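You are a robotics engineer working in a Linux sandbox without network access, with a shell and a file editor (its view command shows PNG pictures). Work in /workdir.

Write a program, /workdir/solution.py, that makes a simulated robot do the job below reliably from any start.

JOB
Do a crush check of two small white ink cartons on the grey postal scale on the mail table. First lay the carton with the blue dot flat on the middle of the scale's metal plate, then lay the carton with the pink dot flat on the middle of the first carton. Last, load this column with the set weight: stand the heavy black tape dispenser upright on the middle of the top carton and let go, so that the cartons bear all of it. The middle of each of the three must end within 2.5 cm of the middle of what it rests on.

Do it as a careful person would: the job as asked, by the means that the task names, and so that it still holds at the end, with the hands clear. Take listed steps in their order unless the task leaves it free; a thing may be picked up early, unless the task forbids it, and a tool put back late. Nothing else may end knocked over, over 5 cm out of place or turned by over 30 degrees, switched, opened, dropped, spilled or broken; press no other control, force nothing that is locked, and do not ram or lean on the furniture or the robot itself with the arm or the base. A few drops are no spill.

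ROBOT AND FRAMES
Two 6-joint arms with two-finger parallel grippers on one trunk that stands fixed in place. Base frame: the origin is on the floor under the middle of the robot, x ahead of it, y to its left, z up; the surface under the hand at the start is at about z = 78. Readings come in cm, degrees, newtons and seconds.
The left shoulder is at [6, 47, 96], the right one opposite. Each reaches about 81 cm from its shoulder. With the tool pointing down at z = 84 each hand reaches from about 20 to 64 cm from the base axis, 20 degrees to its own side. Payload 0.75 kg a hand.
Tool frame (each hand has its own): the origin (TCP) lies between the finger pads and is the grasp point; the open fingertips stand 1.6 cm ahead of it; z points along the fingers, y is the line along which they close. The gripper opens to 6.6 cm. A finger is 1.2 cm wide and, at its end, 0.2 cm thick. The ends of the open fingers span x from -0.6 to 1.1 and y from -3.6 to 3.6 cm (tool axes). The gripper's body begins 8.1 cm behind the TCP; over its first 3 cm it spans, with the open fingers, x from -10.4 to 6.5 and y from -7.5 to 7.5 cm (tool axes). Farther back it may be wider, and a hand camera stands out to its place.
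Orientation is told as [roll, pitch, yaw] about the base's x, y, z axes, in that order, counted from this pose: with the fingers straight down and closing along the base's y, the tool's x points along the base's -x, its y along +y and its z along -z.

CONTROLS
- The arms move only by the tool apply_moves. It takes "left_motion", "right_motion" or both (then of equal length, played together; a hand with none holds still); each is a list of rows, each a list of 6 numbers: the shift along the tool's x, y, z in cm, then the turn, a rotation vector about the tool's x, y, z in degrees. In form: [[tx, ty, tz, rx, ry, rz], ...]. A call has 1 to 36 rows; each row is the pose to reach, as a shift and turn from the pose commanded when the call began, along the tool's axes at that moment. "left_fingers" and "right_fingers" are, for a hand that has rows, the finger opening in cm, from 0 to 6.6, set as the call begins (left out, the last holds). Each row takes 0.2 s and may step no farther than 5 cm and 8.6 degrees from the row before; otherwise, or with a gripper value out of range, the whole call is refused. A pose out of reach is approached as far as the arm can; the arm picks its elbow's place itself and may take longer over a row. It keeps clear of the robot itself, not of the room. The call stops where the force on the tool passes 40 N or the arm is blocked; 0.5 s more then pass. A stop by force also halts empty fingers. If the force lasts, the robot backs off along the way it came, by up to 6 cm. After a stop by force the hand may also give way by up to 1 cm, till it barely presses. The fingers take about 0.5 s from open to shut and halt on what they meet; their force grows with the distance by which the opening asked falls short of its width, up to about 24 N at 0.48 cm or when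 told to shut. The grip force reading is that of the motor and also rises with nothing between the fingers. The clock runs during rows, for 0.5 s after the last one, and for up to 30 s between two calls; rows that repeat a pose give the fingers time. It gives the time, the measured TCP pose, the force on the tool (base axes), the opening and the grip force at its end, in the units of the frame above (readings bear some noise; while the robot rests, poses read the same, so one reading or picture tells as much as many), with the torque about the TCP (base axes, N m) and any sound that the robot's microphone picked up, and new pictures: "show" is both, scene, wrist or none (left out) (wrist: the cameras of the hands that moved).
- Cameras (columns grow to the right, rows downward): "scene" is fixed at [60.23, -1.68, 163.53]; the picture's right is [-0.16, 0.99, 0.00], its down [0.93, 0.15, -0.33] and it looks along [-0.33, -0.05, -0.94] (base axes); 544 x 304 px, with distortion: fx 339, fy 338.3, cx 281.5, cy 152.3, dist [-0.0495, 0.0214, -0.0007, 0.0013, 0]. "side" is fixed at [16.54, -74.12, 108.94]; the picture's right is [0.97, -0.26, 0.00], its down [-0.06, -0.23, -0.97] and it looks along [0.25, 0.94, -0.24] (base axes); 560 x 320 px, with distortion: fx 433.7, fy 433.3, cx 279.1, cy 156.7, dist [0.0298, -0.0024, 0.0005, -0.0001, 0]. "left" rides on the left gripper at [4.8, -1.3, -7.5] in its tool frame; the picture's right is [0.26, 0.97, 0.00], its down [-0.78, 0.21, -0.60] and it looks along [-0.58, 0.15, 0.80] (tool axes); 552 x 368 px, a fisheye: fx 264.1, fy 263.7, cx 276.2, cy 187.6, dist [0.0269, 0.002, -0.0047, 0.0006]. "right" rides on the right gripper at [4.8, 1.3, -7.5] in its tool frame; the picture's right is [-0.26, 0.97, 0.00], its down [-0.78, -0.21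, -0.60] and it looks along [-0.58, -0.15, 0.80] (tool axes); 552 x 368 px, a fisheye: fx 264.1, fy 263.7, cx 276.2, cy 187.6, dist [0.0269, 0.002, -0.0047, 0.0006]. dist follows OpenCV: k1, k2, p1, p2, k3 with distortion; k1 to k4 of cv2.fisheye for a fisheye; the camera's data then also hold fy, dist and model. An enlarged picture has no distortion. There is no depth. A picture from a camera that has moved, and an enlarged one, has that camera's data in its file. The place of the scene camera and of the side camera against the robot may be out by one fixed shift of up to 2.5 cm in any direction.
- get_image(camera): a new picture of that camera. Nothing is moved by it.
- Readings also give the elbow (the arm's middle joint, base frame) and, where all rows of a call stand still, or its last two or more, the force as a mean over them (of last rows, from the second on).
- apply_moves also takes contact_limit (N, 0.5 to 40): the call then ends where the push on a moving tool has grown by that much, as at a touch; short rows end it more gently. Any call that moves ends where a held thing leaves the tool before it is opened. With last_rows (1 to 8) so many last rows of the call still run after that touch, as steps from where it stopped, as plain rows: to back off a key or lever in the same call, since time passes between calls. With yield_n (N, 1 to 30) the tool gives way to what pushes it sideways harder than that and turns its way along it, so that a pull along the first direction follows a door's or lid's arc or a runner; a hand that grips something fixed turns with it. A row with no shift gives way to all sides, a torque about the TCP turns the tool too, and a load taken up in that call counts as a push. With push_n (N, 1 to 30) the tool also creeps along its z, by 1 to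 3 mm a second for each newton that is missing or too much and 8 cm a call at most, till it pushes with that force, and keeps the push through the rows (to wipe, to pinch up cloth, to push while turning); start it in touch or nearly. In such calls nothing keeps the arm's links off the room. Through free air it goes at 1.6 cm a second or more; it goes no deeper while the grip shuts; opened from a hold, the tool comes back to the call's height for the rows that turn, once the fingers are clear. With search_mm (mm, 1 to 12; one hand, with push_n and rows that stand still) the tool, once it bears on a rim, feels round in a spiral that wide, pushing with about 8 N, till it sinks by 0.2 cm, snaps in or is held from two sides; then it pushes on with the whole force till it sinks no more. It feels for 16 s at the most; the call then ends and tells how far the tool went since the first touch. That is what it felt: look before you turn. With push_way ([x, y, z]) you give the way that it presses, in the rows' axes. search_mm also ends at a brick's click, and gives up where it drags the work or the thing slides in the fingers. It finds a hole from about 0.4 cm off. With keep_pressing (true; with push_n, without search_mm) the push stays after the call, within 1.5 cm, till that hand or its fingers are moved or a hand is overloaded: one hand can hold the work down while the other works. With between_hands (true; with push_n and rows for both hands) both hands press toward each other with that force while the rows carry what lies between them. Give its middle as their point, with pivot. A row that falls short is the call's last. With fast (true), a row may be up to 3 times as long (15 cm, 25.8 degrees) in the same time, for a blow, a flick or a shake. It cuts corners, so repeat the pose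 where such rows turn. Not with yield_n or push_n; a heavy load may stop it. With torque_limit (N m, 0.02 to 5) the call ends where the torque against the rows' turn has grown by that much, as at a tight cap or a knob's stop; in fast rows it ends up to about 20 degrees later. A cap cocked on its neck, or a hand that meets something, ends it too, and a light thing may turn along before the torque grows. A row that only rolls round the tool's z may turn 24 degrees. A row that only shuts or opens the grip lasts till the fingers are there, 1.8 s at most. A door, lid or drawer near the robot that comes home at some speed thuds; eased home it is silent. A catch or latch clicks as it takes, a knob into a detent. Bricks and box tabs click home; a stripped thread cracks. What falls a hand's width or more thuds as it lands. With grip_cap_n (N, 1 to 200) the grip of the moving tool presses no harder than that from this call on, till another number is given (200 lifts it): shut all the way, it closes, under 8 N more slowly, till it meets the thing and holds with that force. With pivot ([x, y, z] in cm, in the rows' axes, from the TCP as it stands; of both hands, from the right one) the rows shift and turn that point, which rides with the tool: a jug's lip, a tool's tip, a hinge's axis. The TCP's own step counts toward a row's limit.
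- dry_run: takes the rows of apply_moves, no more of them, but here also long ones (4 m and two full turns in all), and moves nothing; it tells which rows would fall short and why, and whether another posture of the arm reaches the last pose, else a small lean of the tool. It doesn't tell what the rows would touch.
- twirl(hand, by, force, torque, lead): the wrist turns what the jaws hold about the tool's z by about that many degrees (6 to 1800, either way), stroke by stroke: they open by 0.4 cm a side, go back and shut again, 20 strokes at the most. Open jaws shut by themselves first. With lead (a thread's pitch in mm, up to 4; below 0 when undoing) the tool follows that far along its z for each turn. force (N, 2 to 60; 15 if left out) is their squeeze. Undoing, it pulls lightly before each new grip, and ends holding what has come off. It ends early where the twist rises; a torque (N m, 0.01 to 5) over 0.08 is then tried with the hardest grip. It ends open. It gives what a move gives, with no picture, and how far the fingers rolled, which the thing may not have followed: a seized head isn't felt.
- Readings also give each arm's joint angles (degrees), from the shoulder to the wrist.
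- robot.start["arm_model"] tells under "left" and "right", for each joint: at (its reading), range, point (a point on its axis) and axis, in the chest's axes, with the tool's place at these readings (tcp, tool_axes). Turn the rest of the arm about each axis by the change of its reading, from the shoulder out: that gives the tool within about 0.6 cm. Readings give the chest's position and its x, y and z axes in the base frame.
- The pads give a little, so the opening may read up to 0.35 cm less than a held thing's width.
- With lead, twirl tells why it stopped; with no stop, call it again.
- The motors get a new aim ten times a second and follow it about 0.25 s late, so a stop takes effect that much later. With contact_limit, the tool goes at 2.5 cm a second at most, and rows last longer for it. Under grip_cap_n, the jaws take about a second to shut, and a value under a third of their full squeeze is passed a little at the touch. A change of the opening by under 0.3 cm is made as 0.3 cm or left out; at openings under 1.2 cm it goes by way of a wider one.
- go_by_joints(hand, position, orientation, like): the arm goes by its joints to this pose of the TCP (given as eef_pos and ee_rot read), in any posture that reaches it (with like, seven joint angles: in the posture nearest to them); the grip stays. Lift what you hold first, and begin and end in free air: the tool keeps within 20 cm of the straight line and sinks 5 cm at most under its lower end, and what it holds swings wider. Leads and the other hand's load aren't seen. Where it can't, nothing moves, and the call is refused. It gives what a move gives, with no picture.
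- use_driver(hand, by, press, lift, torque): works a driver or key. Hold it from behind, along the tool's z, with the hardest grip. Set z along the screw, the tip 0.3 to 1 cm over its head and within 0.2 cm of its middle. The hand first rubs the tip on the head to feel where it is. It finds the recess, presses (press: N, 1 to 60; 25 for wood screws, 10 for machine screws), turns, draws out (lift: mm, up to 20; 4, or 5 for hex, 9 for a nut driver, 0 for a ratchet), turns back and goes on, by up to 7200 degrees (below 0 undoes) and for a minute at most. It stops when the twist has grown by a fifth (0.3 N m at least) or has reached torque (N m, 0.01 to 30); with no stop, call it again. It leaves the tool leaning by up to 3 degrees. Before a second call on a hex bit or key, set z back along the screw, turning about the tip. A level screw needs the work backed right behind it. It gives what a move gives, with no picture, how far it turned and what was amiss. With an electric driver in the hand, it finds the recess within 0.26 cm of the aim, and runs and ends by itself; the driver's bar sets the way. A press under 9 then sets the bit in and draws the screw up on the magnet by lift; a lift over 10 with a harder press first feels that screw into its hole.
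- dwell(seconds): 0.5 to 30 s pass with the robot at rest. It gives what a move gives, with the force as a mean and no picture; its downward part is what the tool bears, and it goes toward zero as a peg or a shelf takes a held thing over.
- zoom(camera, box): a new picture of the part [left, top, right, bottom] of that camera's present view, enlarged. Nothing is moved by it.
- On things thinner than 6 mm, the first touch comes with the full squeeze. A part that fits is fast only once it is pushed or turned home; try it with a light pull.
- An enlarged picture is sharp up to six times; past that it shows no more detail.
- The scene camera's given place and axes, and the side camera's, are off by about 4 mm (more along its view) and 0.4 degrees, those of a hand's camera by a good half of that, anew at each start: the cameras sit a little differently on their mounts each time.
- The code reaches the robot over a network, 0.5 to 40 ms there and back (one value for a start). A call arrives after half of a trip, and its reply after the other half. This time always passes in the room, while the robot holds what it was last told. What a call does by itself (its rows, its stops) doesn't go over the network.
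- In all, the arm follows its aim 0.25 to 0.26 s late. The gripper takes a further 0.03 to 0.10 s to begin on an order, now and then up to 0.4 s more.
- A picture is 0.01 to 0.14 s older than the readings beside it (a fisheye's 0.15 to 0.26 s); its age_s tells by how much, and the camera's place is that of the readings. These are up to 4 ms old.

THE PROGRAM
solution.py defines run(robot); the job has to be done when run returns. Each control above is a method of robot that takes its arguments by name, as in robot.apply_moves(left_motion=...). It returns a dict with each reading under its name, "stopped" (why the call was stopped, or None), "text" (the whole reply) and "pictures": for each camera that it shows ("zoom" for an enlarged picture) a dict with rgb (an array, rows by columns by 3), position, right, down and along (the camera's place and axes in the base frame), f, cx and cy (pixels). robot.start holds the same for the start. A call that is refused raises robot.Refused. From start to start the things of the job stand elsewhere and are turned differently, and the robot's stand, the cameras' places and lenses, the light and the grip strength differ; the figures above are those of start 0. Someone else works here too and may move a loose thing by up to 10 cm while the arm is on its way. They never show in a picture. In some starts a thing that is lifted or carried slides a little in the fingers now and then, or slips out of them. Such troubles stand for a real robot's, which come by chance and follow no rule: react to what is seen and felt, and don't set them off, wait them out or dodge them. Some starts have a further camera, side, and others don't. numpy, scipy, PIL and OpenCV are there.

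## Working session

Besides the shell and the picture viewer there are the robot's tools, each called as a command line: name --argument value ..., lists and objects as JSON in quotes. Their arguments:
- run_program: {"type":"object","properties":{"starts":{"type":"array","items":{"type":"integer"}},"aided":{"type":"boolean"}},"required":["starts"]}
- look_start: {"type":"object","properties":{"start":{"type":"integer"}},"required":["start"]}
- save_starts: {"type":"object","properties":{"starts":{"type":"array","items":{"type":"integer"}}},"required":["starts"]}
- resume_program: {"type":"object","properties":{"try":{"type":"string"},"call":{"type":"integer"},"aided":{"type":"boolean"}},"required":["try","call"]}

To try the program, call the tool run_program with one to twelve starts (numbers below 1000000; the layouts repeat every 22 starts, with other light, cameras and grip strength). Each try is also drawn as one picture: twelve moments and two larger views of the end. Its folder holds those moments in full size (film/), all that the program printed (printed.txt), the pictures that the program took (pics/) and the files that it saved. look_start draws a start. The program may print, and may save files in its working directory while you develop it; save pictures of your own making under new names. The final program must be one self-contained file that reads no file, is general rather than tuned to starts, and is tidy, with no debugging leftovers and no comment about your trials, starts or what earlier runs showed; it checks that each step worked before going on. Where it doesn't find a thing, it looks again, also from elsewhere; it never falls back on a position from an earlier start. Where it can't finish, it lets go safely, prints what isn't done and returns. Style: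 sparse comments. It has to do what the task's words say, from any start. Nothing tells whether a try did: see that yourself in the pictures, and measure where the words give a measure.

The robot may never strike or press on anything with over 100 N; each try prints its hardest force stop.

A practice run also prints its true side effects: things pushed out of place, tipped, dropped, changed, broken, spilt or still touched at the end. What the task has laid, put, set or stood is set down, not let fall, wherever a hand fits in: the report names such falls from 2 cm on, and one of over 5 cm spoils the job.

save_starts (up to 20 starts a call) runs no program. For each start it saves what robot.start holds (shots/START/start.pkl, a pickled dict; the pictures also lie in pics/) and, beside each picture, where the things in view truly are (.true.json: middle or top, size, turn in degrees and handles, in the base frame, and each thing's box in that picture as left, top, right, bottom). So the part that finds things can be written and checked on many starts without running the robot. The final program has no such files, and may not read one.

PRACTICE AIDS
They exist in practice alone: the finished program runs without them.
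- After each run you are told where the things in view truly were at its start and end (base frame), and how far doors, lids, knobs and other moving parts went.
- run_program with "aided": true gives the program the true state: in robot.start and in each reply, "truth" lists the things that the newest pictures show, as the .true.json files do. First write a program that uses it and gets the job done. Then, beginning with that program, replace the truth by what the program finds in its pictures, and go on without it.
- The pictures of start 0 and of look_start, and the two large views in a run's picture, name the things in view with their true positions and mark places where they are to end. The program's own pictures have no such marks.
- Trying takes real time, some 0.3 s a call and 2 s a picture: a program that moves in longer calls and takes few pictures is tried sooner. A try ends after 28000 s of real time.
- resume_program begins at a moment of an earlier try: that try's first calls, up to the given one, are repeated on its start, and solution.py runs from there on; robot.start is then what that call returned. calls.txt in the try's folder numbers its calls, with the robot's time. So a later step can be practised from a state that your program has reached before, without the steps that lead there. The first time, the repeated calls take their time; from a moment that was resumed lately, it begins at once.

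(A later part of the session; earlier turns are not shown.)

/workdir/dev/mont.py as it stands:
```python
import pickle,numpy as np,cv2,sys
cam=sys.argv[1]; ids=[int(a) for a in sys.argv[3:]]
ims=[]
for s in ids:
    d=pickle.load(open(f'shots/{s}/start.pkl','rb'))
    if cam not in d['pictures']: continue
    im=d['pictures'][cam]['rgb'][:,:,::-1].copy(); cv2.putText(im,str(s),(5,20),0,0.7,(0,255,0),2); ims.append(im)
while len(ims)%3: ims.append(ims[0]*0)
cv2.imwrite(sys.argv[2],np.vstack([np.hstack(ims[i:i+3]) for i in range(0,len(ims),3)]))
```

View /workdir/dev/m1.png

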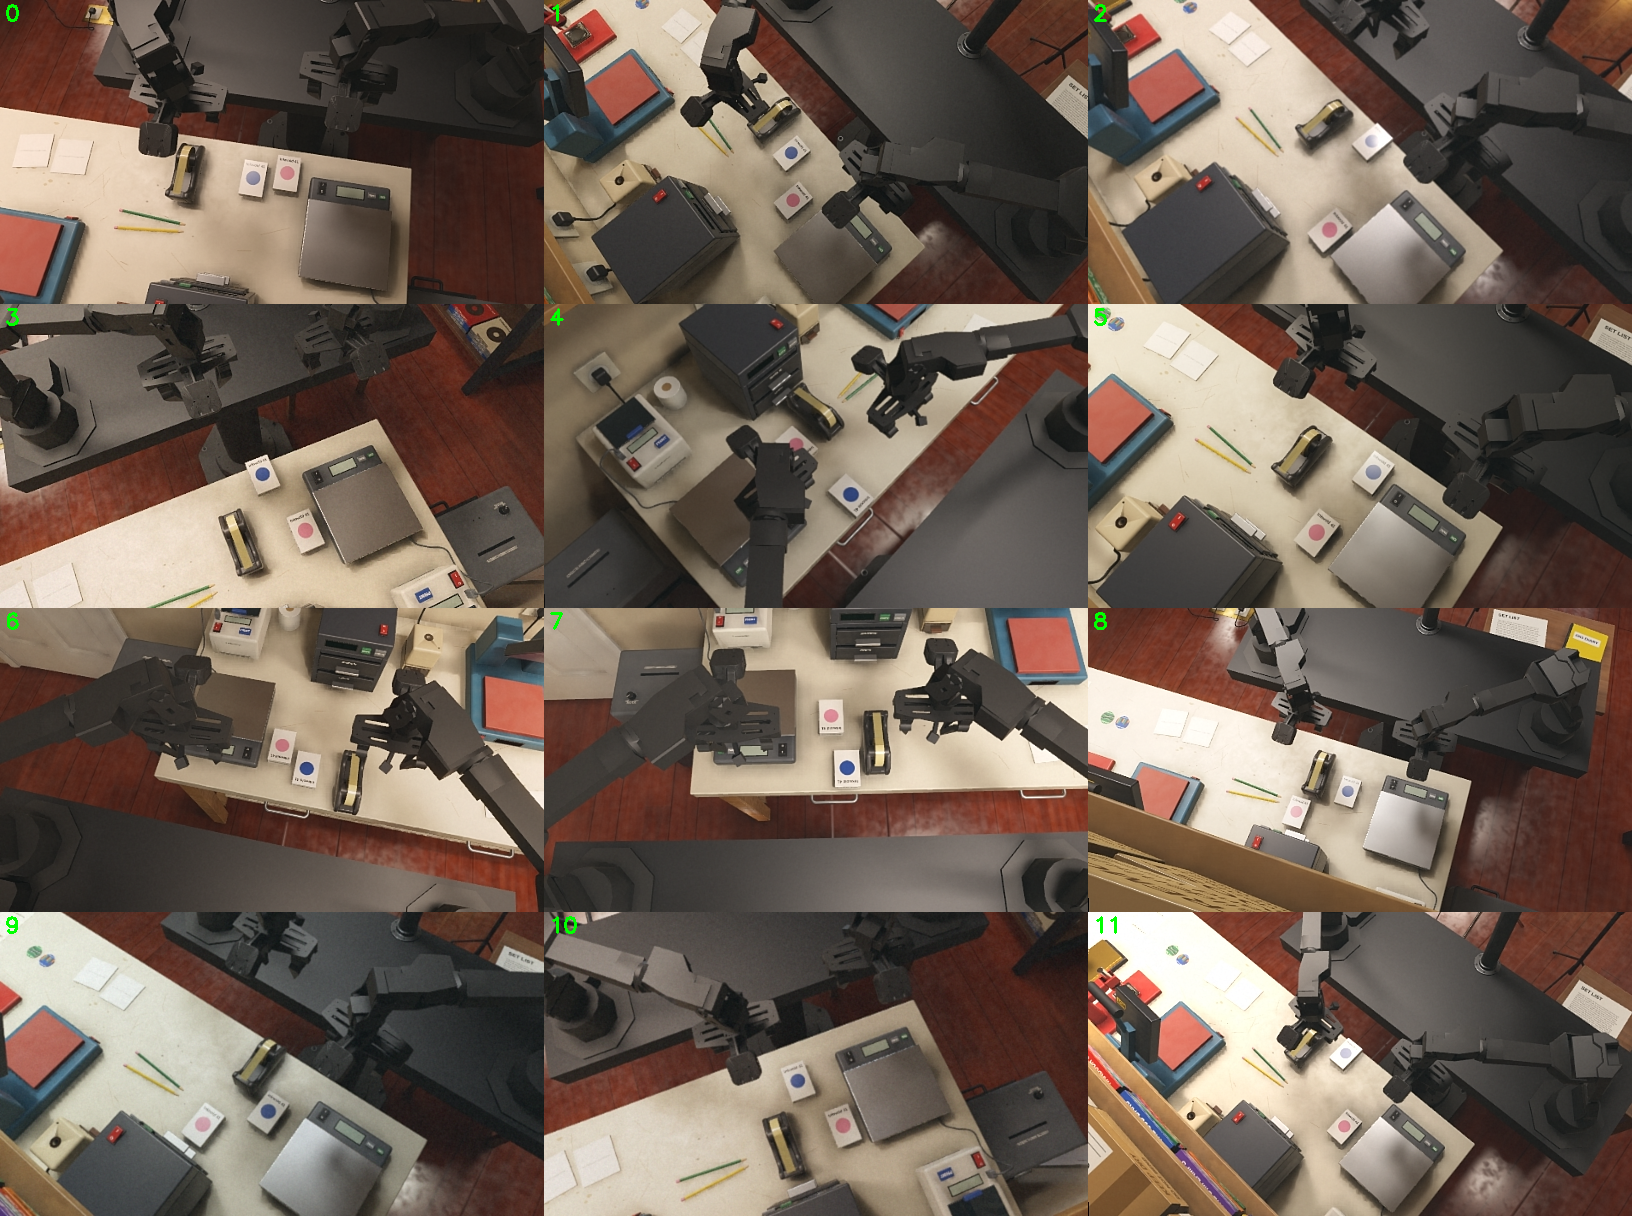

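View /workdir/dev/m2.png

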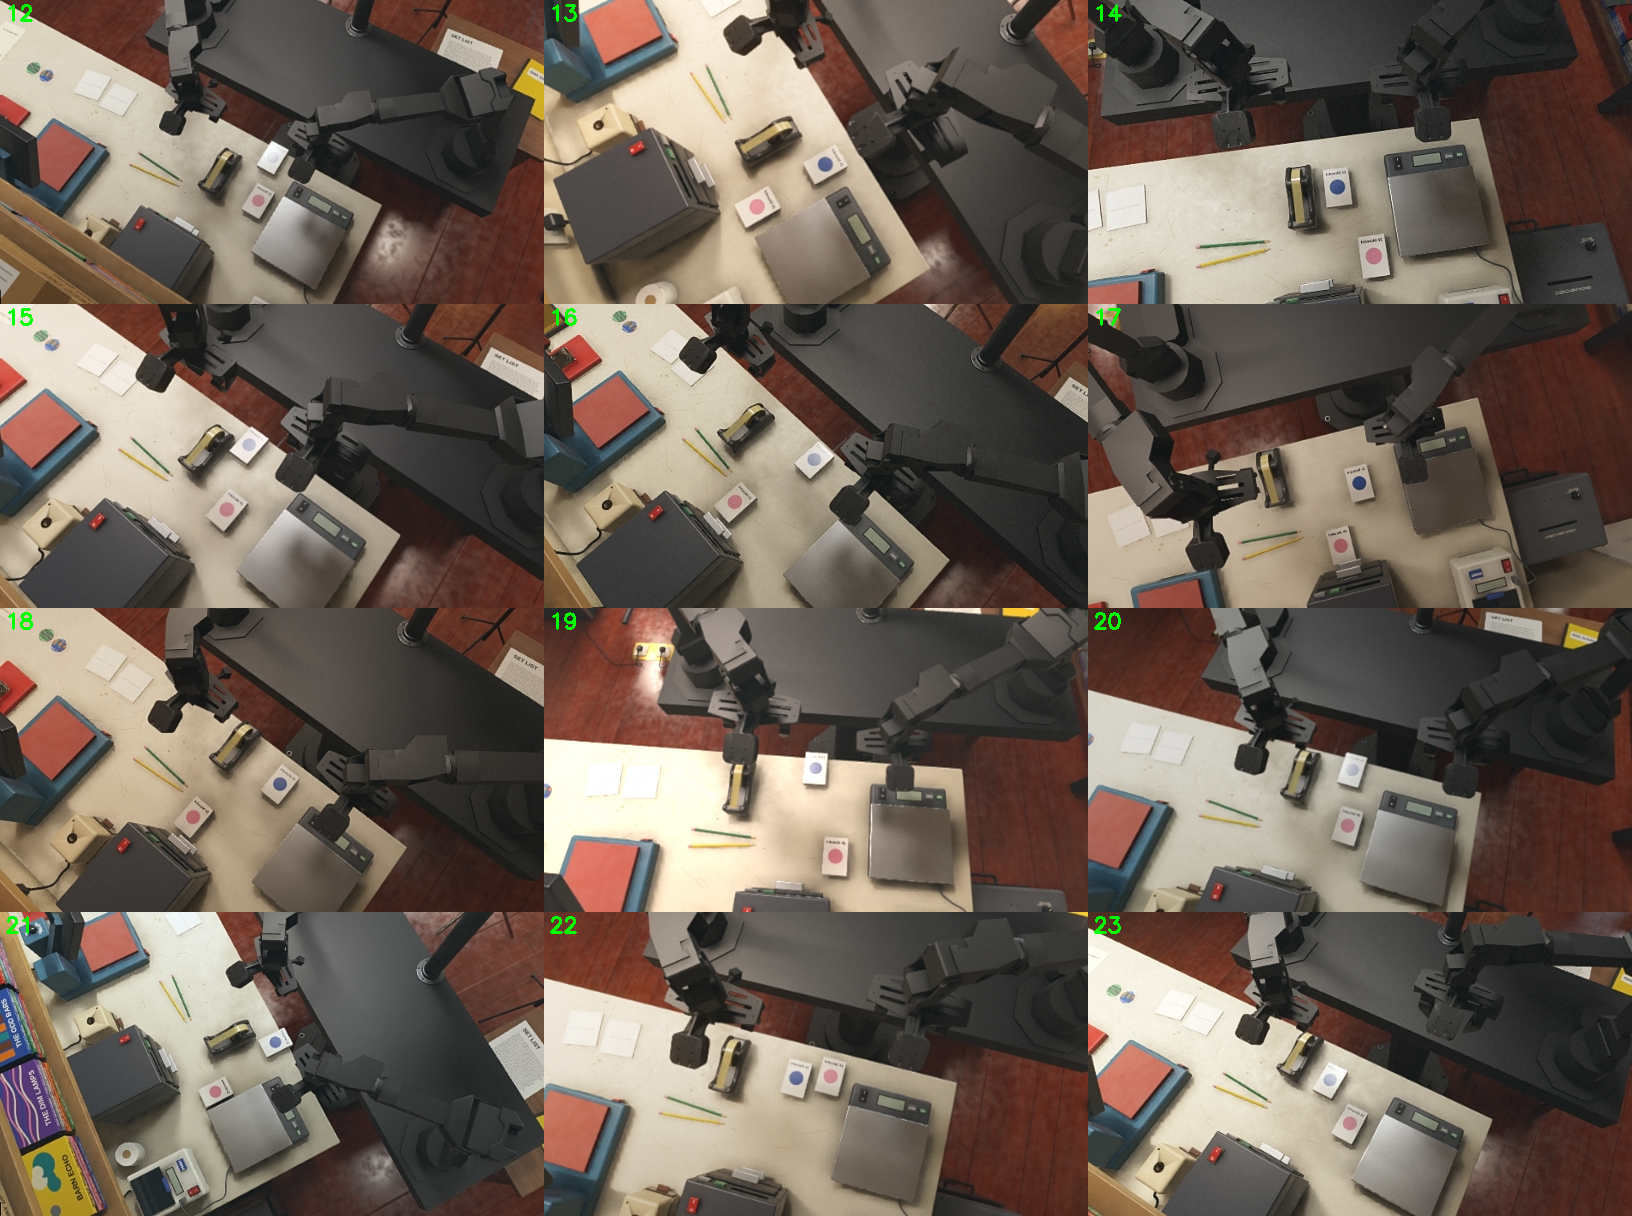

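```bash
cd /workdir; python3 dev/mont.py right dev/m1.png 0 1 2 4 8 9 13 17 19; python3 dev/mont.py side dev/m2.png 0 1 2 4 8 9; python3 - <<'E'
import json,glob
for s in [0,3,4,8,17]:
    T={}
    for f in glob.glob(f'shots/{s}/pics/*.true.json'):
        for t in json.load(open(f))['things']: T[t['name']]=t
    print(s)
    for n,t in T.items():
        if 'ink' in n or 'button' in n or 'switch' in n: continue
        print('   ',n,t.get('centre'),t.get('size'),t.get('yaw'),t.get('handles'))
E
```

```text
0
    postal scale pan None [20.0, 18.0] -90.0 None
    tape dispenser [39.5, -29.1, 81.6] [15.0, 5.8, 7.2] -180.0 None
    scale pan [51.0, 12.0, 82.1] None None None
    postal scale [48.0, 12.0, 79.5] [20.0, 24.0, 3.0] -90.0 None
    blunt pencil [55.0, -35.2, 78.4] [17.5, 0.7, 0.7] -84.0 None
    duplicator master tray [70.7, -16.0, 87.3] None None [[63.1, -16.0, 88.2]]
    disc duplicator [75.5, -16.0, 88.0] [18.0, 21.0, 20.0] -90.0 None
3
    postal scale pan None [20.0, 18.0] -90.0 None
    tape dispenser [50.8, -12.9, 81.6] [15.0, 5.8, 7.2] -180.0 None
    postal scale [53.0, 17.0, 79.5] [20.0, 24.0, 3.0] -90.0 None
    scale pan [56.0, 17.0, 82.1] None None None
4
    postal scale pan None [20.0, 18.0] -90.0 None
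    tape dispenser [54.5, -9.1, 81.6] [15.0, 5.8, 7.2] -180.0 None
    scale pan [51.0, 22.0, 82.1] None None None
    postal scale [48.0, 22.0, 79.5] [20.0, 24.0, 3.0] -90.0 None
    blunt pencil [55.0, -25.2, 78.4] [17.5, 0.7, 0.7] -84.0 None
    mail table far left drawer [48.3, 2.7, 65.6] None None [[28.2, 2.8, 68.0]]
8
    postal scale pan None [20.0, 18.0] -90.0 None
    tape dispenser [41.9, -17.9, 81.6] [15.0, 5.8, 7.2] -180.0 None
    scale pan [51.0, 12.0, 82.1] None None None
    postal scale [48.0, 12.0, 79.5] [20.0, 24.0, 3.0] -90.0 None
    blunt pencil [55.0, -35.2, 78.4] [17.5, 0.7, 0.7] -84.0 None
    duplicator master tray [70.7, -16.0, 87.3] None None [[63.1, -16.0, 88.2]]
    mail table far left drawer [48.3, -7.3, 65.6] None None [[28.2, -7.2, 68.0]]
17
    postal scale pan None [20.0, 18.0] -90.0 None
    tape dispenser [36.9, -30.4, 81.6] [15.0, 5.8, 7.2] -180.0 None
    postal scale [48.0, 12.0, 79.5] [20.0, 24.0, 3.0] -90.0 None
    scale pan [51.0, 12.0, 82.1] None None None
    blunt pencil [55.0, -35.2, 78.4] [17.5, 0.7, 0.7] -84.0 None
    mail table far left drawer [48.3, -7.3, 65.6] None None [[28.2, -7.2, 68.0]]
```

View /workdir/dev/m1.png

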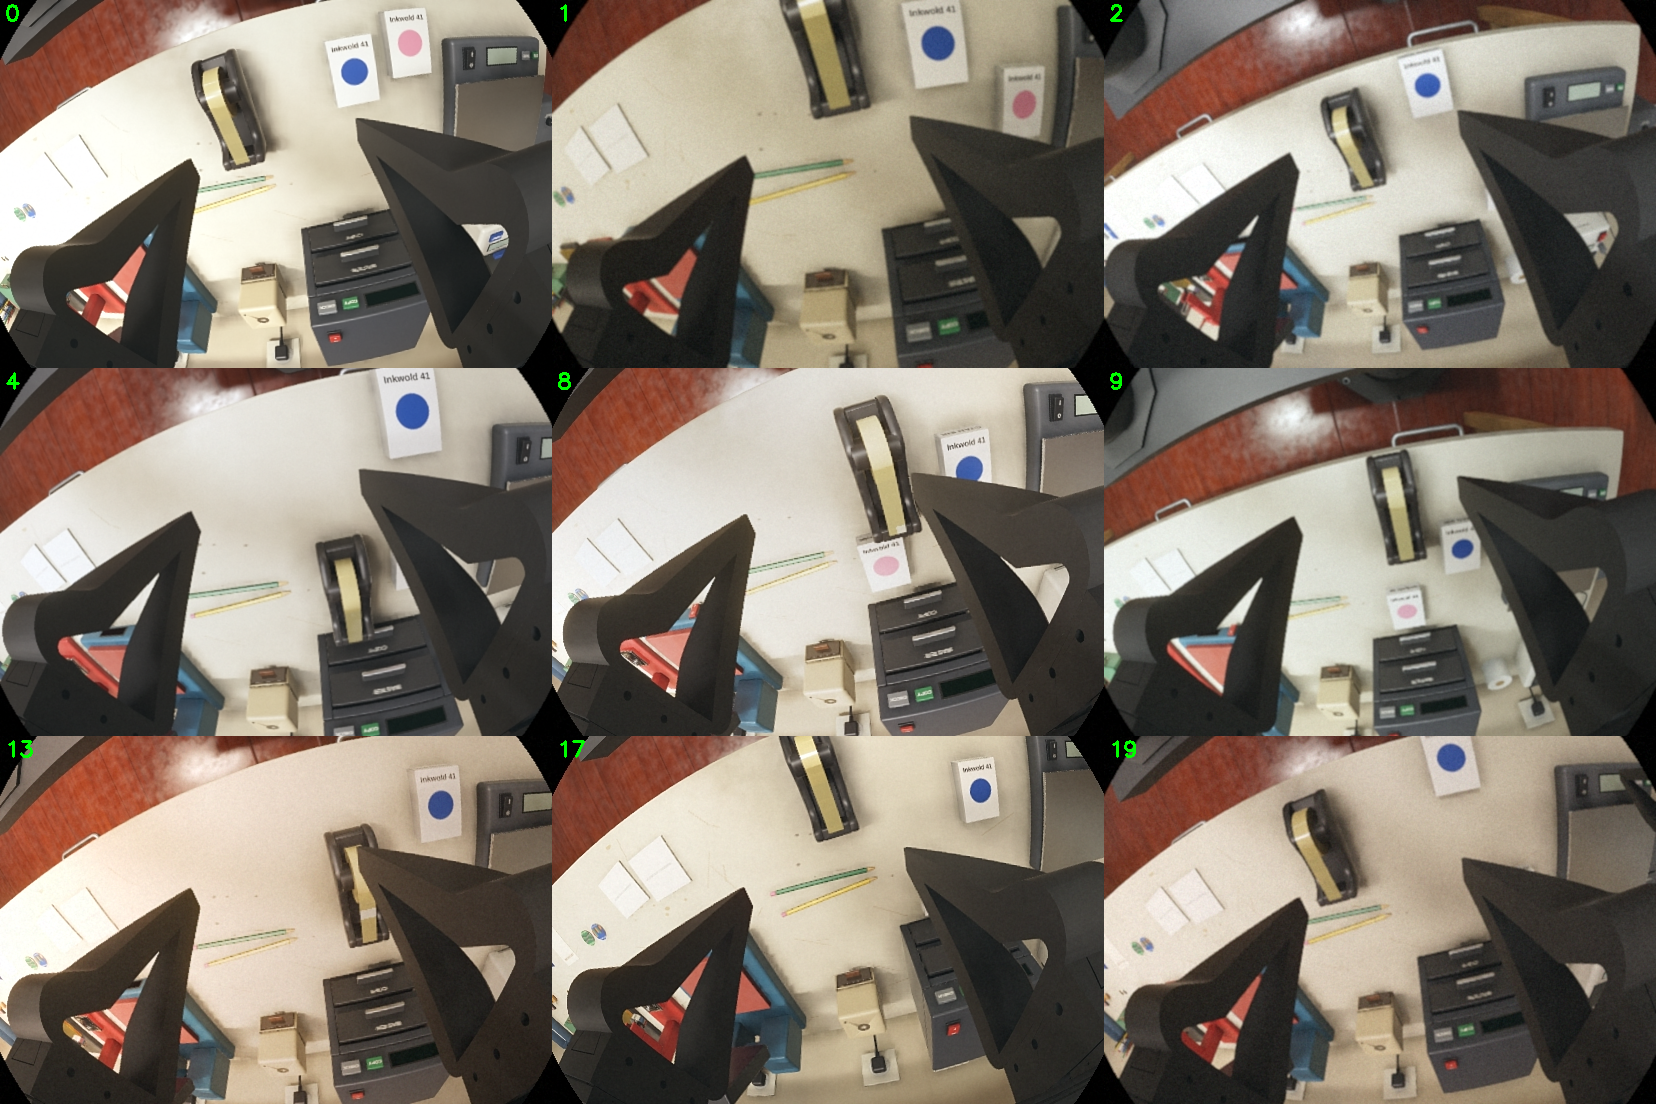

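View /workdir/dev/m2.png

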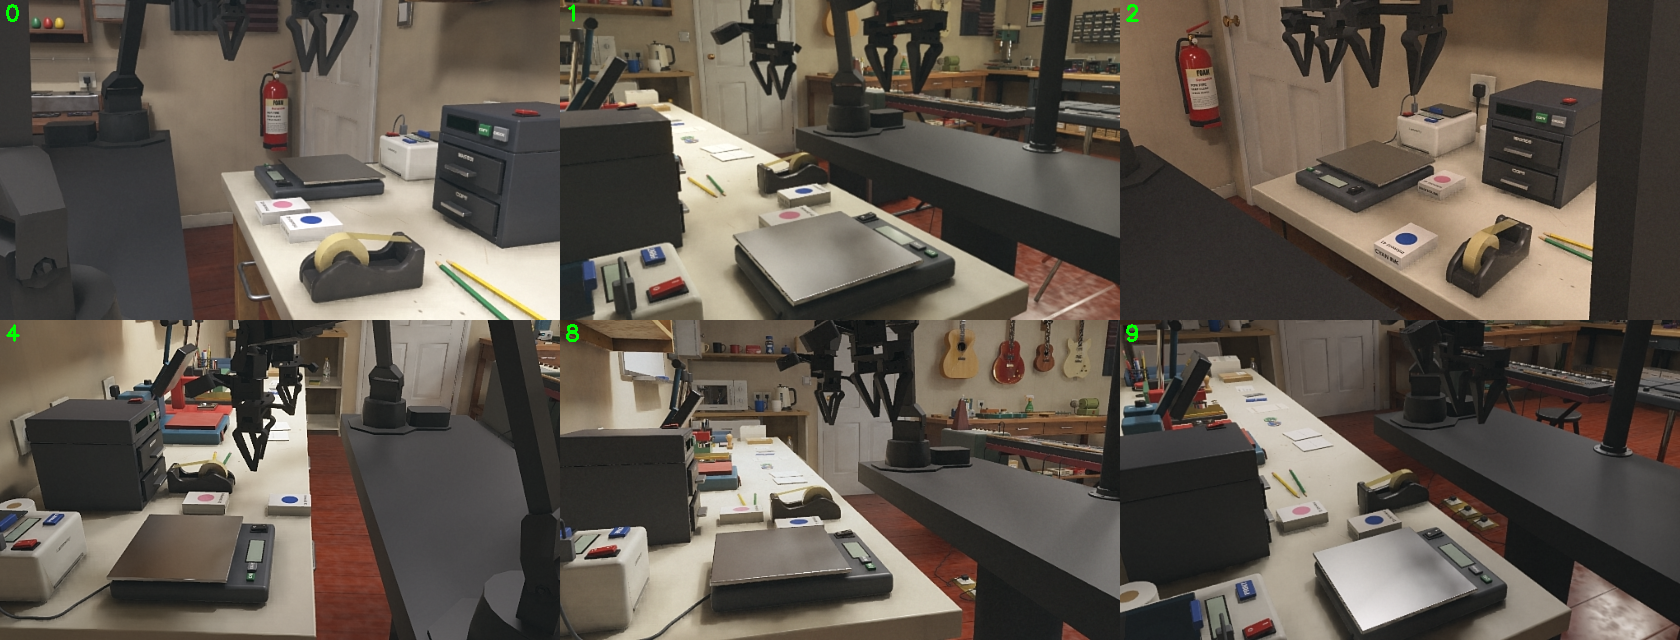

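```bash
cd /workdir; cat > dev/lib0.py <<'E'
import numpy as np, pickle, os
from scipy.spatial.transform import Rotation as Rot
R0=np.diag([-1.,1,-1])
def rot(rpy): return Rot.from_euler('xyz',rpy,degrees=True).as_matrix()@R0
class B:
    def __init__(s,robot):
        s.r=robot; s.last=robot.start; s.log=[]
    def pose(s,h): return np.array(s.last[h+'_eef_pos']),rot(s.last[h+'_ee_rot'])
    def rel(s,h,d,dR=np.eye(3),step=3,hold=0,**kw):
        p,R=s.pose(h)
        t=R.T@np.array(d,float); rv=np.degrees(R.T@Rot.from_matrix(dR).as_rotvec())
        n=int(max(1,np.ceil(np.linalg.norm(t)/step),np.ceil(np.linalg.norm(rv)/6)))
        rows=[list(np.r_[t,rv]*(i+1)/n) for i in range(n)]; rows+=[rows[-1]]*hold
        s.last=s.r.apply_moves(**{h+'_motion':[[float(x) for x in r] for r in rows]},**kw)
        return s.last
    def go(s,h,p,rpy,it=2,**kw):
        for i in range(it):
            q,R=s.pose(h)
            s.rel(h,np.array(p)-q,rot(rpy)@R.T,**kw)
            print(h,'go',p,rpy,'->',s.last[h+'_eef_pos'],s.last[h+'_ee_rot'],s.last[h+'_ft_force'],s.last['stopped'],s.last['time'])
    def pic(s,cam,box=None,tag=''):
        r=s.r.get_image(camera=cam) if box is None else s.r.zoom(camera=cam,box=box)
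        p=list(r['pictures'].values())[0]
        s.log.append(dict(tag=tag,cam=cam,box=box,pic=p,state={k:v for k,v in s.last.items() if k not in('pictures','arm_model')},reply={k:v for k,v in r.items() if k!='pictures'}))
        return p
    def save(s): pickle.dump(s.log,open('log.pkl','wb'))
E
cat > solution.py <<'E'
import sys,os
print(os.getcwd(),os.listdir('.'))
sys.path.insert(0,'/workdir/dev')
from lib0 import *
def run(robot):
    b=B(robot)
    b.go('left',[35,35,105],[0,0,0])
    b.go('right',[35,-15,98],[0,0,0],it=3)
    print(b.last['text'])
    b.pic('side');b.pic('scene')
    r=robot.zoom(camera='side',box=[150,0,400,190]); print(r['text'],{k:v for k,v in r['pictures']['zoom'].items() if k!='rgb'},r['pictures']['zoom']['rgb'].shape)
    b.go('right',[35,-15,94],[0,0,90],it=2)
    b.pic('side',[150,0,400,190]);b.pic('right');b.pic('right',[150,0,400,190])
    for d in [0.1,0.1,0.1,0.2,0.2,-0.1,-0.1,-0.2,-0.2,-0.3,0.5,0.5,-0.5]:
        b.rel('right',[0,d,0]); print(d,b.last['right_eef_pos'],b.last['right_ee_rot'],b.last['right_ft_force'])
    b.save()
E
```

```text
(no output)
```

run_program --starts '[0]' --aided true

```text
start 0: the program ran to its end; ended at 20 s after 26 calls; force stops 0; side effects: none; picture: runs/003_start0/film.png
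truly, at the start (base frame, cm): cyan ink box middle [38.6, -12.2, 79.2], turned 90.0 degrees; postal scale pan top [51.0, 12.0, 82.4], turned -90.0 degrees; magenta ink box middle [36.0, -4.0, 79.2], turned 90.0 degrees; tape dispenser middle [39.5, -29.1, 81.6], turned -180.0 degrees; postal scale unit switch middle [38.8, 5.0, 81.5], turned to -7.0 degrees (shut -7.0, open 7.0); postal scale tare button middle [38.8, 17.2, 81.3], slid to -0.0 (shut 0.0, open 0.2); disc duplicator check button middle [64.7, -22.3, 95.5], slid to -0.0 (shut 0.0, open 0.2); disc duplicator copy button middle [64.7, -19.0, 95.5], slid to -0.0 (shut 0.0, open 0.2); postal scale power button middle [38.8, 19.8, 81.3], slid to -0.0 (shut 0.0, open 0.2); disc duplicator power switch middle [69.0, -22.0, 98.5], turned to -7.0 degrees (shut -7.0, open 7.0); scale pan middle [51.0, 12.0, 82.1], slid to 0.05 (shut -0.1, open 0.7); postal scale middle [48.0, 12.0, 79.5], turned -90.0 degrees; blunt pencil middle [52.0, -35.2, 78.4], turned -93.0 degrees; blunt pencil middle [55.0, -35.2, 78.4], turned -84.0 degrees; duplicator master tray middle [70.7, -16.0, 87.3], slid to 0.0 (shut 0.0, open 14.5); disc duplicator middle [75.5, -16.0, 88.0], turned -90.0 degrees
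truly, at the end (base frame, cm): cyan ink box middle [38.6, -12.2, 79.2], turned 90.0 degrees; postal scale pan top [51.0, 12.0, 82.4], turned -90.0 degrees; magenta ink box middle [36.0, -4.0, 79.2], turned 90.0 degrees; tape dispenser middle [39.5, -29.1, 81.6], turned -180.0 degrees; postal scale unit switch middle [38.8, 5.0, 81.5], turned to -7.0 degrees (shut -7.0, open 7.0); postal scale power button middle [38.8, 19.8, 81.3], slid to -0.0 (shut 0.0, open 0.2); postal scale tare button middle [38.8, 17.2, 81.3], slid to -0.0 (shut 0.0, open 0.2); disc duplicator copy button middle [64.7, -19.0, 95.5], slid to -0.0 (shut 0.0, open 0.2); blunt pencil middle [52.0, -35.2, 78.4], turned -93.0 degrees; disc duplicator check button middle [64.7, -22.3, 95.5], slid to -0.0 (shut 0.0, open 0.2); mail table far left drawer middle [48.3, -7.2, 65.6], slid to 0.0 (shut 0.0, open 35.2); blunt pencil middle [55.0, -35.2, 78.4], turned -84.0 degrees; postal scale middle [48.0, 12.0, 79.5], turned -90.0 degrees; scale pan middle [51.0, 12.0, 82.1], slid to 0.05 (shut -0.1, open 0.7); disc duplicator power switch middle [69.0, -22.0, 98.5], turned to -7.0 degrees (shut -7.0, open 7.0); duplicator master tray middle [70.7, -16.0, 87.3], slid to 0.0 (shut 0.0, open 14.5)
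truly, parts that move: postal scale unit switch turns from -7 (shut) to 7 (open) degrees: -7 at the start, -7 to -7 on the way, -7 at the end; postal scale tare button slides from 0 (shut) to 2 (open) mm: -0 at the start, -0 to -0 on the way, -0 at the end; disc duplicator check button slides from 0 (shut) to 2 (open) mm: -0 at the start, -0 to -0 on the way, -0 at the end; disc duplicator copy button slides from 0 (shut) to 2 (open) mm: -0 at the start, -0 to -0 on the way, -0 at the end; postal scale power button slides from 0 (shut) to 2 (open) mm: -0 at the start, -0 to -0 on the way, -0 at the end; disc duplicator power switch turns from -7 (shut) to 7 (open) degrees: -7 at the start, -7 to -7 on the way, -7 at the end; scale pan slides from -1 (shut) to 7 (open) mm: 0.5 at the start, 0.5 to 0.5 on the way, 0.5 at the end; duplicator master tray slides from 0 (shut) to 145 (open) mm: 0 at the start, 0 to 0 on the way, 0 at the end
.15, 34.79, 104.49] [-0.3, 0.8, 0.1] [13.3, -6.8, 5.4] None 2.8
left go [35, 35, 105] [0, 0, 0] -> [35.03, 35.07, 104.87] [-0.6, 0.2, -0.3] [8.5, -4.3, -0.4] None 3.5
right go [35, -15, 98] [0, 0, 0] -> [35.11, -14.97, 98.92] [0.3, -0.4, -0.1] [1.8, 2.3, 7.4] None 4.8
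right go [35, -15, 98] [0, 0, 0] -> [35.1, -14.96, 98.01] [0.3, -0.4, 0.0] [2.3, 1.1, 6.0] None 5.5
right go [35, -15, 98] [0, 0, 0] -> [34.93, -14.98, 97.74] [0.0, 0.1, 0.0] [-4.0, -4.7, 0.2] None 6.2
time: 6.2
left_eef_pos: [34.98, 35.11, 104.93]
left_ee_rot: [-0.5, 0.2, -0.3]
left_ft_force: [8.4, -2.5, 0.6]
left_moment: [-0.17, -0.23, 0.03]
left_opening: 6.59
left_grip_force: 0.1
left_joint angles: [21.9, -8.7, 0.0, 101.8, 0.6, 86.9, 21.6]
left_elbow: [7.31, 46.5, 126.59]
right_eef_pos: [34.93, -14.98, 97.74]
right_ee_rot: [0.0, 0.1, 0.0]
right_ft_force: [-4.0, -4.7, 0.2]
right_moment: [0.22, -0.34, 0.05]
right_opening: 6.59
right_grip_force: 0.1
right_joint angles: [47.9, 15.4, 0.0, 85.4, 0.1, 79.3, 47.8]
right_elbow: [15.2, -36.8, 123.29]
right joints allow a turn about the tool's z of: [120.0, -220.0]
chest position: [-0.02, 0.0, 96.0]
chest axes: [[1.0, 0.0, 0.0], [0.0, 1.0, 0.0], [0.0, 0.0, 1.0]]
1.68 times; it has an f, cx and cy of its own {'position': array([ 16.54, -74.12, 108.94]), 'right': array([ 0.9661, -0.2581,  0.    ]), 'down': array([-0.0627, -0.2345, -0.9701]), 'along': array([ 0.2504,  0.9372, -0.2428]), 'f': 727.4, 'cx': 286.7, 'cy': 262.2, 'age_s': 0.052} (318, 560, 3)
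right go [35, -15, 94] [0, 0, 90] -> [34.94, -15.05, 94.11] [-0.1, 0.1, 89.9] [2.6, 2.7, 6.9] None 10.0
right go [35, -15, 94] [0, 0, 90] -> [34.96, -15.06, 93.81] [0.0, 0.3, 90.0] [-0.2, -1.2, 4.6] None 10.8
0.1 [34.9, -15.02, 93.73] [0.2, 0.2, 90.0] [-2.2, -2.5, 3.8]
0.1 [34.88, -15.01, 93.7] [0.3, 0.2, 90.0] [-4.8, -5.6, 1.8]
0.1 [34.9, -15.0, 93.53] [0.4, 0.4, 90.0] [-10.4, -13.1, -1.9]
0.2 [34.9, -14.89, 93.44] [0.5, 0.4, 90.1] [-11.4, -13.8, -3.3]
0.2 [34.89, -14.62, 93.37] [0.5, 0.4, 90.1] [-10.4, -14.1, -3.4]
-0.1 [34.9, -14.61, 93.37] [0.5, 0.4, 90.1] [-9.5, -11.3, -1.6]
-0.1 [34.9, -14.6, 93.37] [0.5, 0.4, 90.1] [-3.1, -2.9, 1.1]
-0.2 [34.9, -14.61, 93.37] [0.5, 0.4, 90.1] [1.1, 1.4, 0.9]
-0.2 [34.96, -14.75, 93.29] [0.6, 0.5, 90.1] [5.2, 7.3, 3.8]
-0.3 [34.88, -15.09, 92.98] [1.0, 1.0, 90.1] [8.0, 10.5, 3.7]
0.5 [34.9, -15.08, 93.0] [0.9, 0.9, 90.1] [-8.8, -10.6, -4.5]
0.5 [34.97, -14.64, 93.44] [0.5, 0.5, 90.0] [-10.1, -14.4, -4.0]
-0.5 [34.87, -14.66, 93.37] [0.6, 0.6, 90.1] [5.8, 7.2, 5.2]
```

```bash
cd /workdir; ls -R runs/003_start0 | head -60; head -c 1200 runs/003_start0/printed.txt; head -c 900 runs/003_start0/calls.txt
```

```text
runs/003_start0:
calls.txt
film
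film.png
log.pkl
pics
printed.txt
solution.py

runs/003_start0/film:
00_0s.png
01_0s.png
02_6s.png
03_6s.png
04_6s.png
05_6s.png
06_12s.png
07_12s.png
08_17s.png
09_17s.png
10_20s.png
11_20s.png

runs/003_start0/pics:
000_left.json
000_left.png
000_right.json
000_right.png
000_scene.json
000_scene.png
000_side.json
000_side.png
007_side.json
007_side.png
008_scene.json
008_scene.png
009_zoom.json
009_zoom.png
012_zoom.json
012_zoom.png
013_right.json
013_right.png
014_zoom.json
014_zoom.png
/workdir/runs/003_start0 ['.link', 'solution.py', 'printed.txt', 'pics']
left go [35, 35, 105] [0, 0, 0] -> [35.15, 34.79, 104.49] [-0.3, 0.8, 0.1] [13.3, -6.8, 5.4] None 2.8
left go [35, 35, 105] [0, 0, 0] -> [35.03, 35.07, 104.87] [-0.6, 0.2, -0.3] [8.5, -4.3, -0.4] None 3.5
right go [35, -15, 98] [0, 0, 0] -> [35.11, -14.97, 98.92] [0.3, -0.4, -0.1] [1.8, 2.3, 7.4] None 4.8
right go [35, -15, 98] [0, 0, 0] -> [35.1, -14.96, 98.01] [0.3, -0.4, 0.0] [2.3, 1.1, 6.0] None 5.5
right go [35, -15, 98] [0, 0, 0] -> [34.93, -14.98, 97.74] [0.0, 0.1, 0.0] [-4.0, -4.7, 0.2] None 6.2
time: 6.2
left_eef_pos: [34.98, 35.11, 104.93]
left_ee_rot: [-0.5, 0.2, -0.3]
left_ft_force: [8.4, -2.5, 0.6]
left_moment: [-0.17, -0.23, 0.03]
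left_opening: 6.59
left_grip_force: 0.1
left_joint angles: [21.9, -8.7, 0.0, 101.8, 0.6, 86.9, 21.6]
left_elbow: [7.31, 46.5, 126.59]
right_eef_pos: [34.93, -14.98, 97.74]
right_ee_rot: [0.0, 0.1, 0.0]
right_ft_force: [-4.0, -4.7, 0.2]
right_moment: [0.22, -0.34, 0.05]
right_opening: 6.59
right_grip_force: 0.1
right_joint angles: [47.9, 15.4, 0.0, 85.4, 0.1, 79.3, 47.8]
right_elbow: [15.2, -36.8, 123.29]
right joints allow a turn about the tool's z of: [120.0, -220.0]
c1 2.8 s apply_moves
2 3.5 s apply_moves
3 4.8 s apply_moves
4 5.5 s apply_moves
5 6.2 s apply_moves
6 6.2 s get_image
7 6.2 s get_image
8 6.3 s zoom
9 10.0 s apply_moves
10 10.8 s apply_moves
11 10.8 s zoom
12 10.8 s get_image
13 10.8 s zoom
14 11.6 s apply_moves
15 12.3 s apply_moves
16 13.0 s apply_moves
17 13.7 s apply_moves
18 14.4 s apply_moves
19 15.2 s apply_moves
20 15.9 s apply_moves
21 16.6 s apply_moves
22 17.3 s apply_moves
23 18.0 s apply_moves
24 18.7 s apply_moves
25 19.5 s apply_moves
26 20.2 s apply_moves
```

```bash
cd /workdir/runs/003_start0/pics; python3 -c "
import cv2,numpy as np
ims=[cv2.imread(f) for f in ['009_zoom.png','012_zoom.png','013_right.png','014_zoom.png']]
H=max(i.shape[0] for i in ims);W=max(i.shape[1] for i in ims)
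ims=[cv2.copyMakeBorder(i,0,H-i.shape[0],0,W-i.shape[1],0) for i in ims]
m=np.vstack([np.hstack(ims[:2]),np.hstack(ims[2:])])
cv2.imwrite('/workdir/dev/m1.png',(255*(m/255.)**0.7).astype('uint8'))"; cat 013_right.json 014_zoom.json
```

```text
{"position": [33.69, -19.68, 101.41], "right": [-0.9667, 0.2558, -0.0007], "down": [0.2055, 0.778, 0.5936], "along": [0.1524, 0.5738, -0.8047], "f": 264.1, "cx": 276.2, "cy": 187.6, "fy": 263.7, "dist": [0.0269, 0.002, -0.0047, 0.0006], "model": "fisheye", "age_s": 0.254}{"position": [33.68, -19.68, 101.41], "right": [-0.9667, 0.2557, -0.0004], "down": [0.2055, 0.7779, 0.5937], "along": [0.1522, 0.5739, -0.8046], "f": 447.5, "cx": 278.9, "cy": 481.5, "age_s": 0.231}
```

View /workdir/dev/m1.png

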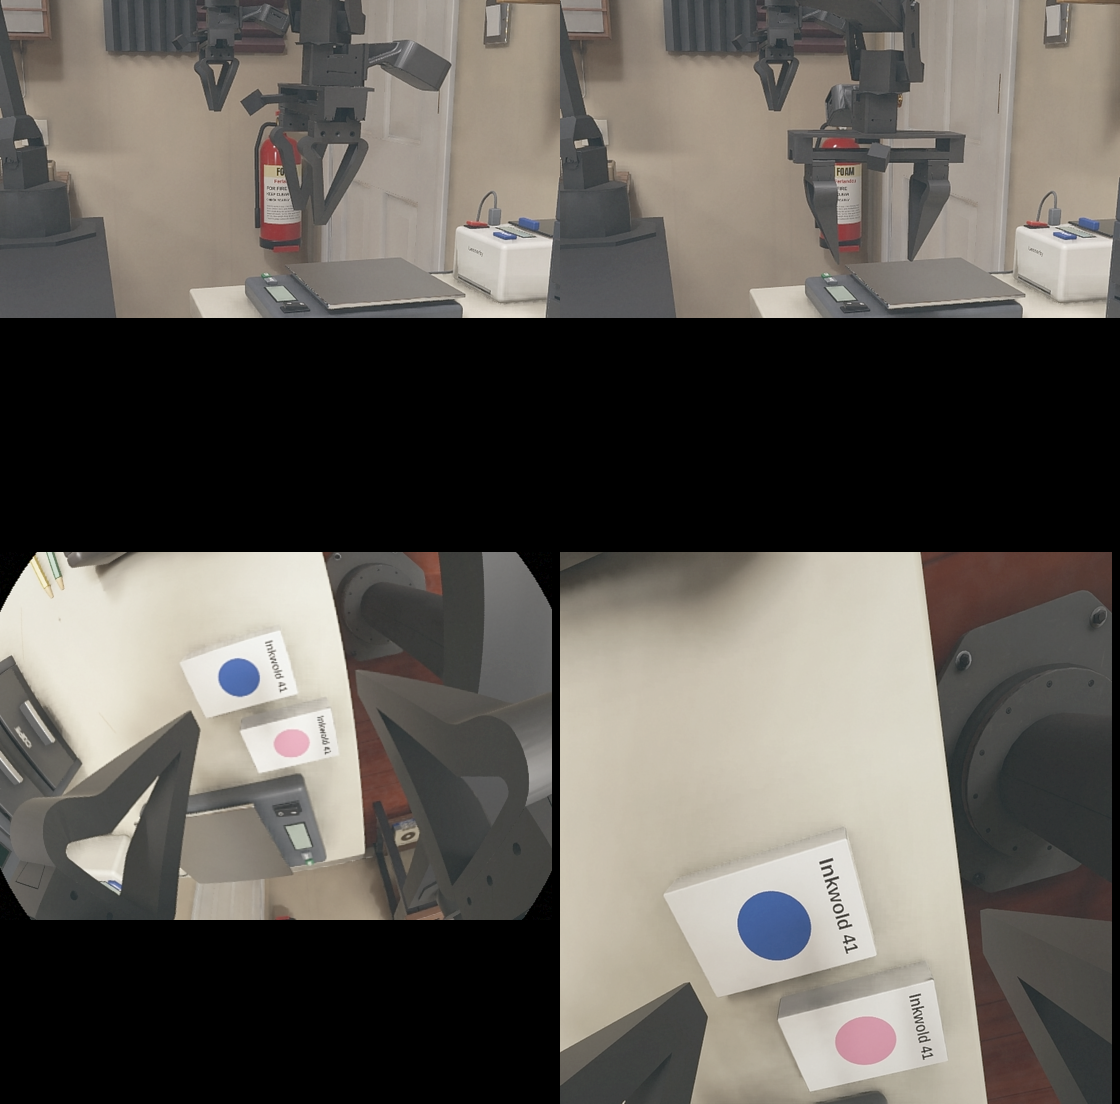

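```bash
cd /workdir; cat > dev/cam.py <<'E'
import numpy as np, cv2
class Cam:
    def __init__(s,p):
        s.p=p; s.pos=np.array(p['position'],float)
        R=np.array([p['right'],p['down'],p['along']],float).T
        u,_,v=np.linalg.svd(R); s.R=u@v
        s.f=np.array([p['f'],p.get('fy',p['f'])]); s.c=np.array([p['cx'],p['cy']]); s.model=p.get('model'); s.d=np.array(p.get('dist',[0]*5),float)
        s.rgb=p.get('rgb')
    def proj(s,P):
        Q=(np.asarray(P,float)-s.pos)@s.R
        if s.model=='fisheye':
            r=np.hypot(Q[...,0],Q[...,1])+1e-9; t=np.arctan2(r,Q[...,2]); k=s.d
            td=t*(1+k[0]*t**2+k[1]*t**4+k[2]*t**6+k[3]*t**8)
            xy=Q[...,:2]*(td/r)[...,None]
        else:
            x,y=Q[...,0]/Q[...,2],Q[...,1]/Q[...,2]; k1,k2,p1,p2,k3=s.d; r2=x*x+y*y; g=1+k1*r2+k2*r2**2+k3*r2**3
            xy=np.stack([x*g+2*p1*x*y+p2*(r2+2*x*x),y*g+p1*(r2+2*y*y)+2*p2*x*y],-1)
        return xy*s.f+s.c
    def plane(s,o,u,v,ur,vr,res):
        U,V=np.meshgrid(np.arange(ur[0],ur[1],res),np.arange(vr[0],vr[1],res))
        P=np.array(o)+U[...,None]*np.array(u)+V[...,None]*np.array(v)
        m=s.proj(P).astype('float32')
        return cv2.remap(s.rgb,m[...,0],m[...,1],cv2.INTER_CUBIC)
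def grid(im,ur,vr,res,step=1,gamma=1):
    im=(255*(im[:,:,::-1]/255.)**gamma).astype('uint8').copy(); ov=im.copy()
    for u in np.arange(np.ceil(ur[0]),ur[1],step):
        x=int(round((u-ur[0])/res)); cv2.line(ov,(x,0),(x,im.shape[0]),(0,255,0) if u else (0,0,255),1); cv2.putText(im,f'{u:g}',(x+1,10),0,0.35,(0,0,255),1)
    for v in np.arange(np.ceil(vr[0]),vr[1],step):
        y=int(round((v-vr[0])/res)); cv2.line(ov,(0,y),(im.shape[1],y),(0,255,0) if v else (0,0,255),1); cv2.putText(im,f'{v:g}',(1,y-2),0,0.35,(0,0,255),1)
    return cv2.addWeighted(im,0.75,ov,0.25,0)
def tile(ims,n):
    H=max(i.shape[0] for i in ims);W=max(i.shape[1] for i in ims)
    ims=[cv2.copyMakeBorder(i,0,H-i.shape[0],0,W-i.shape[1],0) for i in ims]
    while len(ims)%n: ims.append(ims[0]*0)
    return np.vstack([np.hstack(ims[i:i+n]) for i in range(0,len(ims),n)])
E
cat > solution.py <<'E'
import sys,os
sys.path.insert(0,'/workdir/dev')
from lib0 import *
from cam import Cam
import lib0
lib0.print=lambda *a:None
def zoomon(b,cam,P,half,tag):
    c=Cam(b.r.start['pictures'][cam]); uv=c.proj(np.array(P,float)); r=half*c.f[0]/np.linalg.norm(np.array(P)-c.pos)
    H,W=c.rgb.shape[:2]
    b.pic(cam,[int(max(0,uv[0]-r)),int(max(0,uv[1]-r)),int(min(W,uv[0]+r)),int(min(H,uv[1]+r))],tag)
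def run(robot):
    b=B(robot)
    T={t['name']:t for t in robot.start['truth']}
    b.go('left',[25,45,105],[0,0,0],it=1)
    b.go('right',[25,-55,110],[0,0,0],it=1)
    for n,h in [('cyan ink box',7),('magenta ink box',7),('tape dispenser',10),('postal scale',18)]:
        for cam in ['scene','side']:
            zoomon(b,cam,T[n]['centre'],h,n)
    if robot.start['pictures']['side']['position'][1]<0:
        s=robot.start['pictures']['side']['position']
        yaw=-np.degrees(np.arctan2(35-s[0],-5-s[1]))
        b.go('right',[35,-5,105],[0,0,yaw],it=1)
        b.go('right',[35,-5,94],[0,0,yaw],it=2)
        zoomon(b,'side',[35,-5,103],15,'gx')
        b.go('right',[35,-5,94],[0,0,yaw+90],it=2)
        zoomon(b,'side',[35,-5,103],15,'gy')
    b.save()
E
```

```text
(no output)
```

run_program --starts '[0]' --aided true

```text
start 0: the program ran to its end; ended at 17 s after 17 calls; force stops 0; side effects: none; picture: runs/004_start0/film.png
truly, at the start (base frame, cm): cyan ink box middle [38.6, -12.2, 79.2], turned 90.0 degrees; postal scale pan top [51.0, 12.0, 82.4], turned -90.0 degrees; magenta ink box middle [36.0, -4.0, 79.2], turned 90.0 degrees; tape dispenser middle [39.5, -29.1, 81.6], turned -180.0 degrees; postal scale unit switch middle [38.8, 5.0, 81.5], turned to -7.0 degrees (shut -7.0, open 7.0); postal scale tare button middle [38.8, 17.2, 81.3], slid to -0.0 (shut 0.0, open 0.2); disc duplicator check button middle [64.7, -22.3, 95.5], slid to -0.0 (shut 0.0, open 0.2); disc duplicator copy button middle [64.7, -19.0, 95.5], slid to -0.0 (shut 0.0, open 0.2); postal scale power button middle [38.8, 19.8, 81.3], slid to -0.0 (shut 0.0, open 0.2); disc duplicator power switch middle [69.0, -22.0, 98.5], turned to -7.0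 degrees (shut -7.0, open 7.0); scale pan middle [51.0, 12.0, 82.1], slid to 0.05 (shut -0.1, open 0.7); postal scale middle [48.0, 12.0, 79.5], turned -90.0 degrees; blunt pencil middle [52.0, -35.2, 78.4], turned -93.0 degrees; blunt pencil middle [55.0, -35.2, 78.4], turned -84.0 degrees; duplicator master tray middle [70.7, -16.0, 87.3], slid to 0.0 (shut 0.0, open 14.5); disc duplicator middle [75.5, -16.0, 88.0], turned -90.0 degrees
truly, at the end (base frame, cm): cyan ink box middle [38.6, -12.2, 79.2], turned 90.0 degrees; postal scale pan top [51.0, 12.0, 82.4], turned -90.0 degrees; magenta ink box middle [36.0, -4.0, 79.2], turned 90.0 degrees; tape dispenser middle [39.5, -29.1, 81.6], turned -180.0 degrees; postal scale unit switch middle [38.8, 5.0, 81.5], turned to -7.0 degrees (shut -7.0, open 7.0); postal scale tare button middle [38.8, 17.2, 81.3], slid to -0.0 (shut 0.0, open 0.2); postal scale middle [48.0, 12.0, 79.5], turned -90.0 degrees; scale pan middle [51.0, 12.0, 82.1], slid to 0.05 (shut -0.1, open 0.7); postal scale power button middle [38.8, 19.8, 81.3], slid to -0.0 (shut 0.0, open 0.2); mail table far left drawer middle [48.3, -7.2, 65.6], slid to 0.0 (shut 0.0, open 35.2); disc duplicator copy button middle [64.7, -19.0, 95.5], slid to -0.0 (shut 0.0, open 0.2); disc duplicator check button middle [64.7, -22.3, 95.5], slid to -0.0 (shut 0.0, open 0.2); blunt pencil middle [52.0, -35.2, 78.4], turned -93.0 degrees; duplicator master tray middle [70.7, -16.0, 87.3], slid to 0.0 (shut 0.0, open 14.5); disc duplicator power switch middle [69.0, -22.0, 98.5], turned to -7.0 degrees (shut -7.0, open 7.0); blunt pencil middle [55.0, -35.2, 78.4], turned -84.0 degrees
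truly, parts that move: postal scale unit switch turns from -7 (shut) to 7 (open) degrees: -7 at the start, -7 to -7 on the way, -7 at the end; postal scale tare button slides from 0 (shut) to 2 (open) mm: -0 at the start, -0 to -0 on the way, -0 at the end; disc duplicator check button slides from 0 (shut) to 2 (open) mm: -0 at the start, -0 to -0 on the way, -0 at the end; disc duplicator copy button slides from 0 (shut) to 2 (open) mm: -0 at the start, -0 to -0 on the way, -0 at the end; postal scale power button slides from 0 (shut) to 2 (open) mm: -0 at the start, -0 to -0 on the way, -0 at the end; disc duplicator power switch turns from -7 (shut) to 7 (open) degrees: -7 at the start, -7 to -7 on the way, -7 at the end; scale pan slides from -1 (shut) to 7 (open) mm: 0.5 at the start, 0.5 to 0.5 on the way, 0.5 at the end; duplicator master tray slides from 0 (shut) to 145 (open) mm: 0 at the start, 0 to 0 on the way, 0 at the end
```

```bash
cd /workdir; python3 - <<'E'
import sys; sys.path.insert(0,'dev')
from cam import *; from lib0 import rot; import pickle
L=pickle.load(open('runs/004_start0/log.pkl','rb'))
ims=[]
for e in L[:8]:
    im=e['pic']['rgb'][:,:,::-1]; im=(255*(im/255.)**0.75).astype('uint8'); k=400/max(im.shape); ims.append(cv2.resize(im,None,fx=k,fy=k,interpolation=cv2.INTER_AREA))
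cv2.imwrite('dev/m1.png',tile(ims,4))
ims=[]
for e,ax in zip(L[8:],[0,1]):
    c=Cam(e['pic']); p=np.array(e['state']['right_eef_pos']); R=rot(e['state']['right_ee_rot'])
    ims.append(grid(c.plane(p,R[:,ax],R[:,2],(-14,14),(-22,4),0.04),(-14,14),(-22,4),0.04,2,0.6))
cv2.imwrite('dev/m2.png',tile(ims,2))
E
```

```text
(no output)
```

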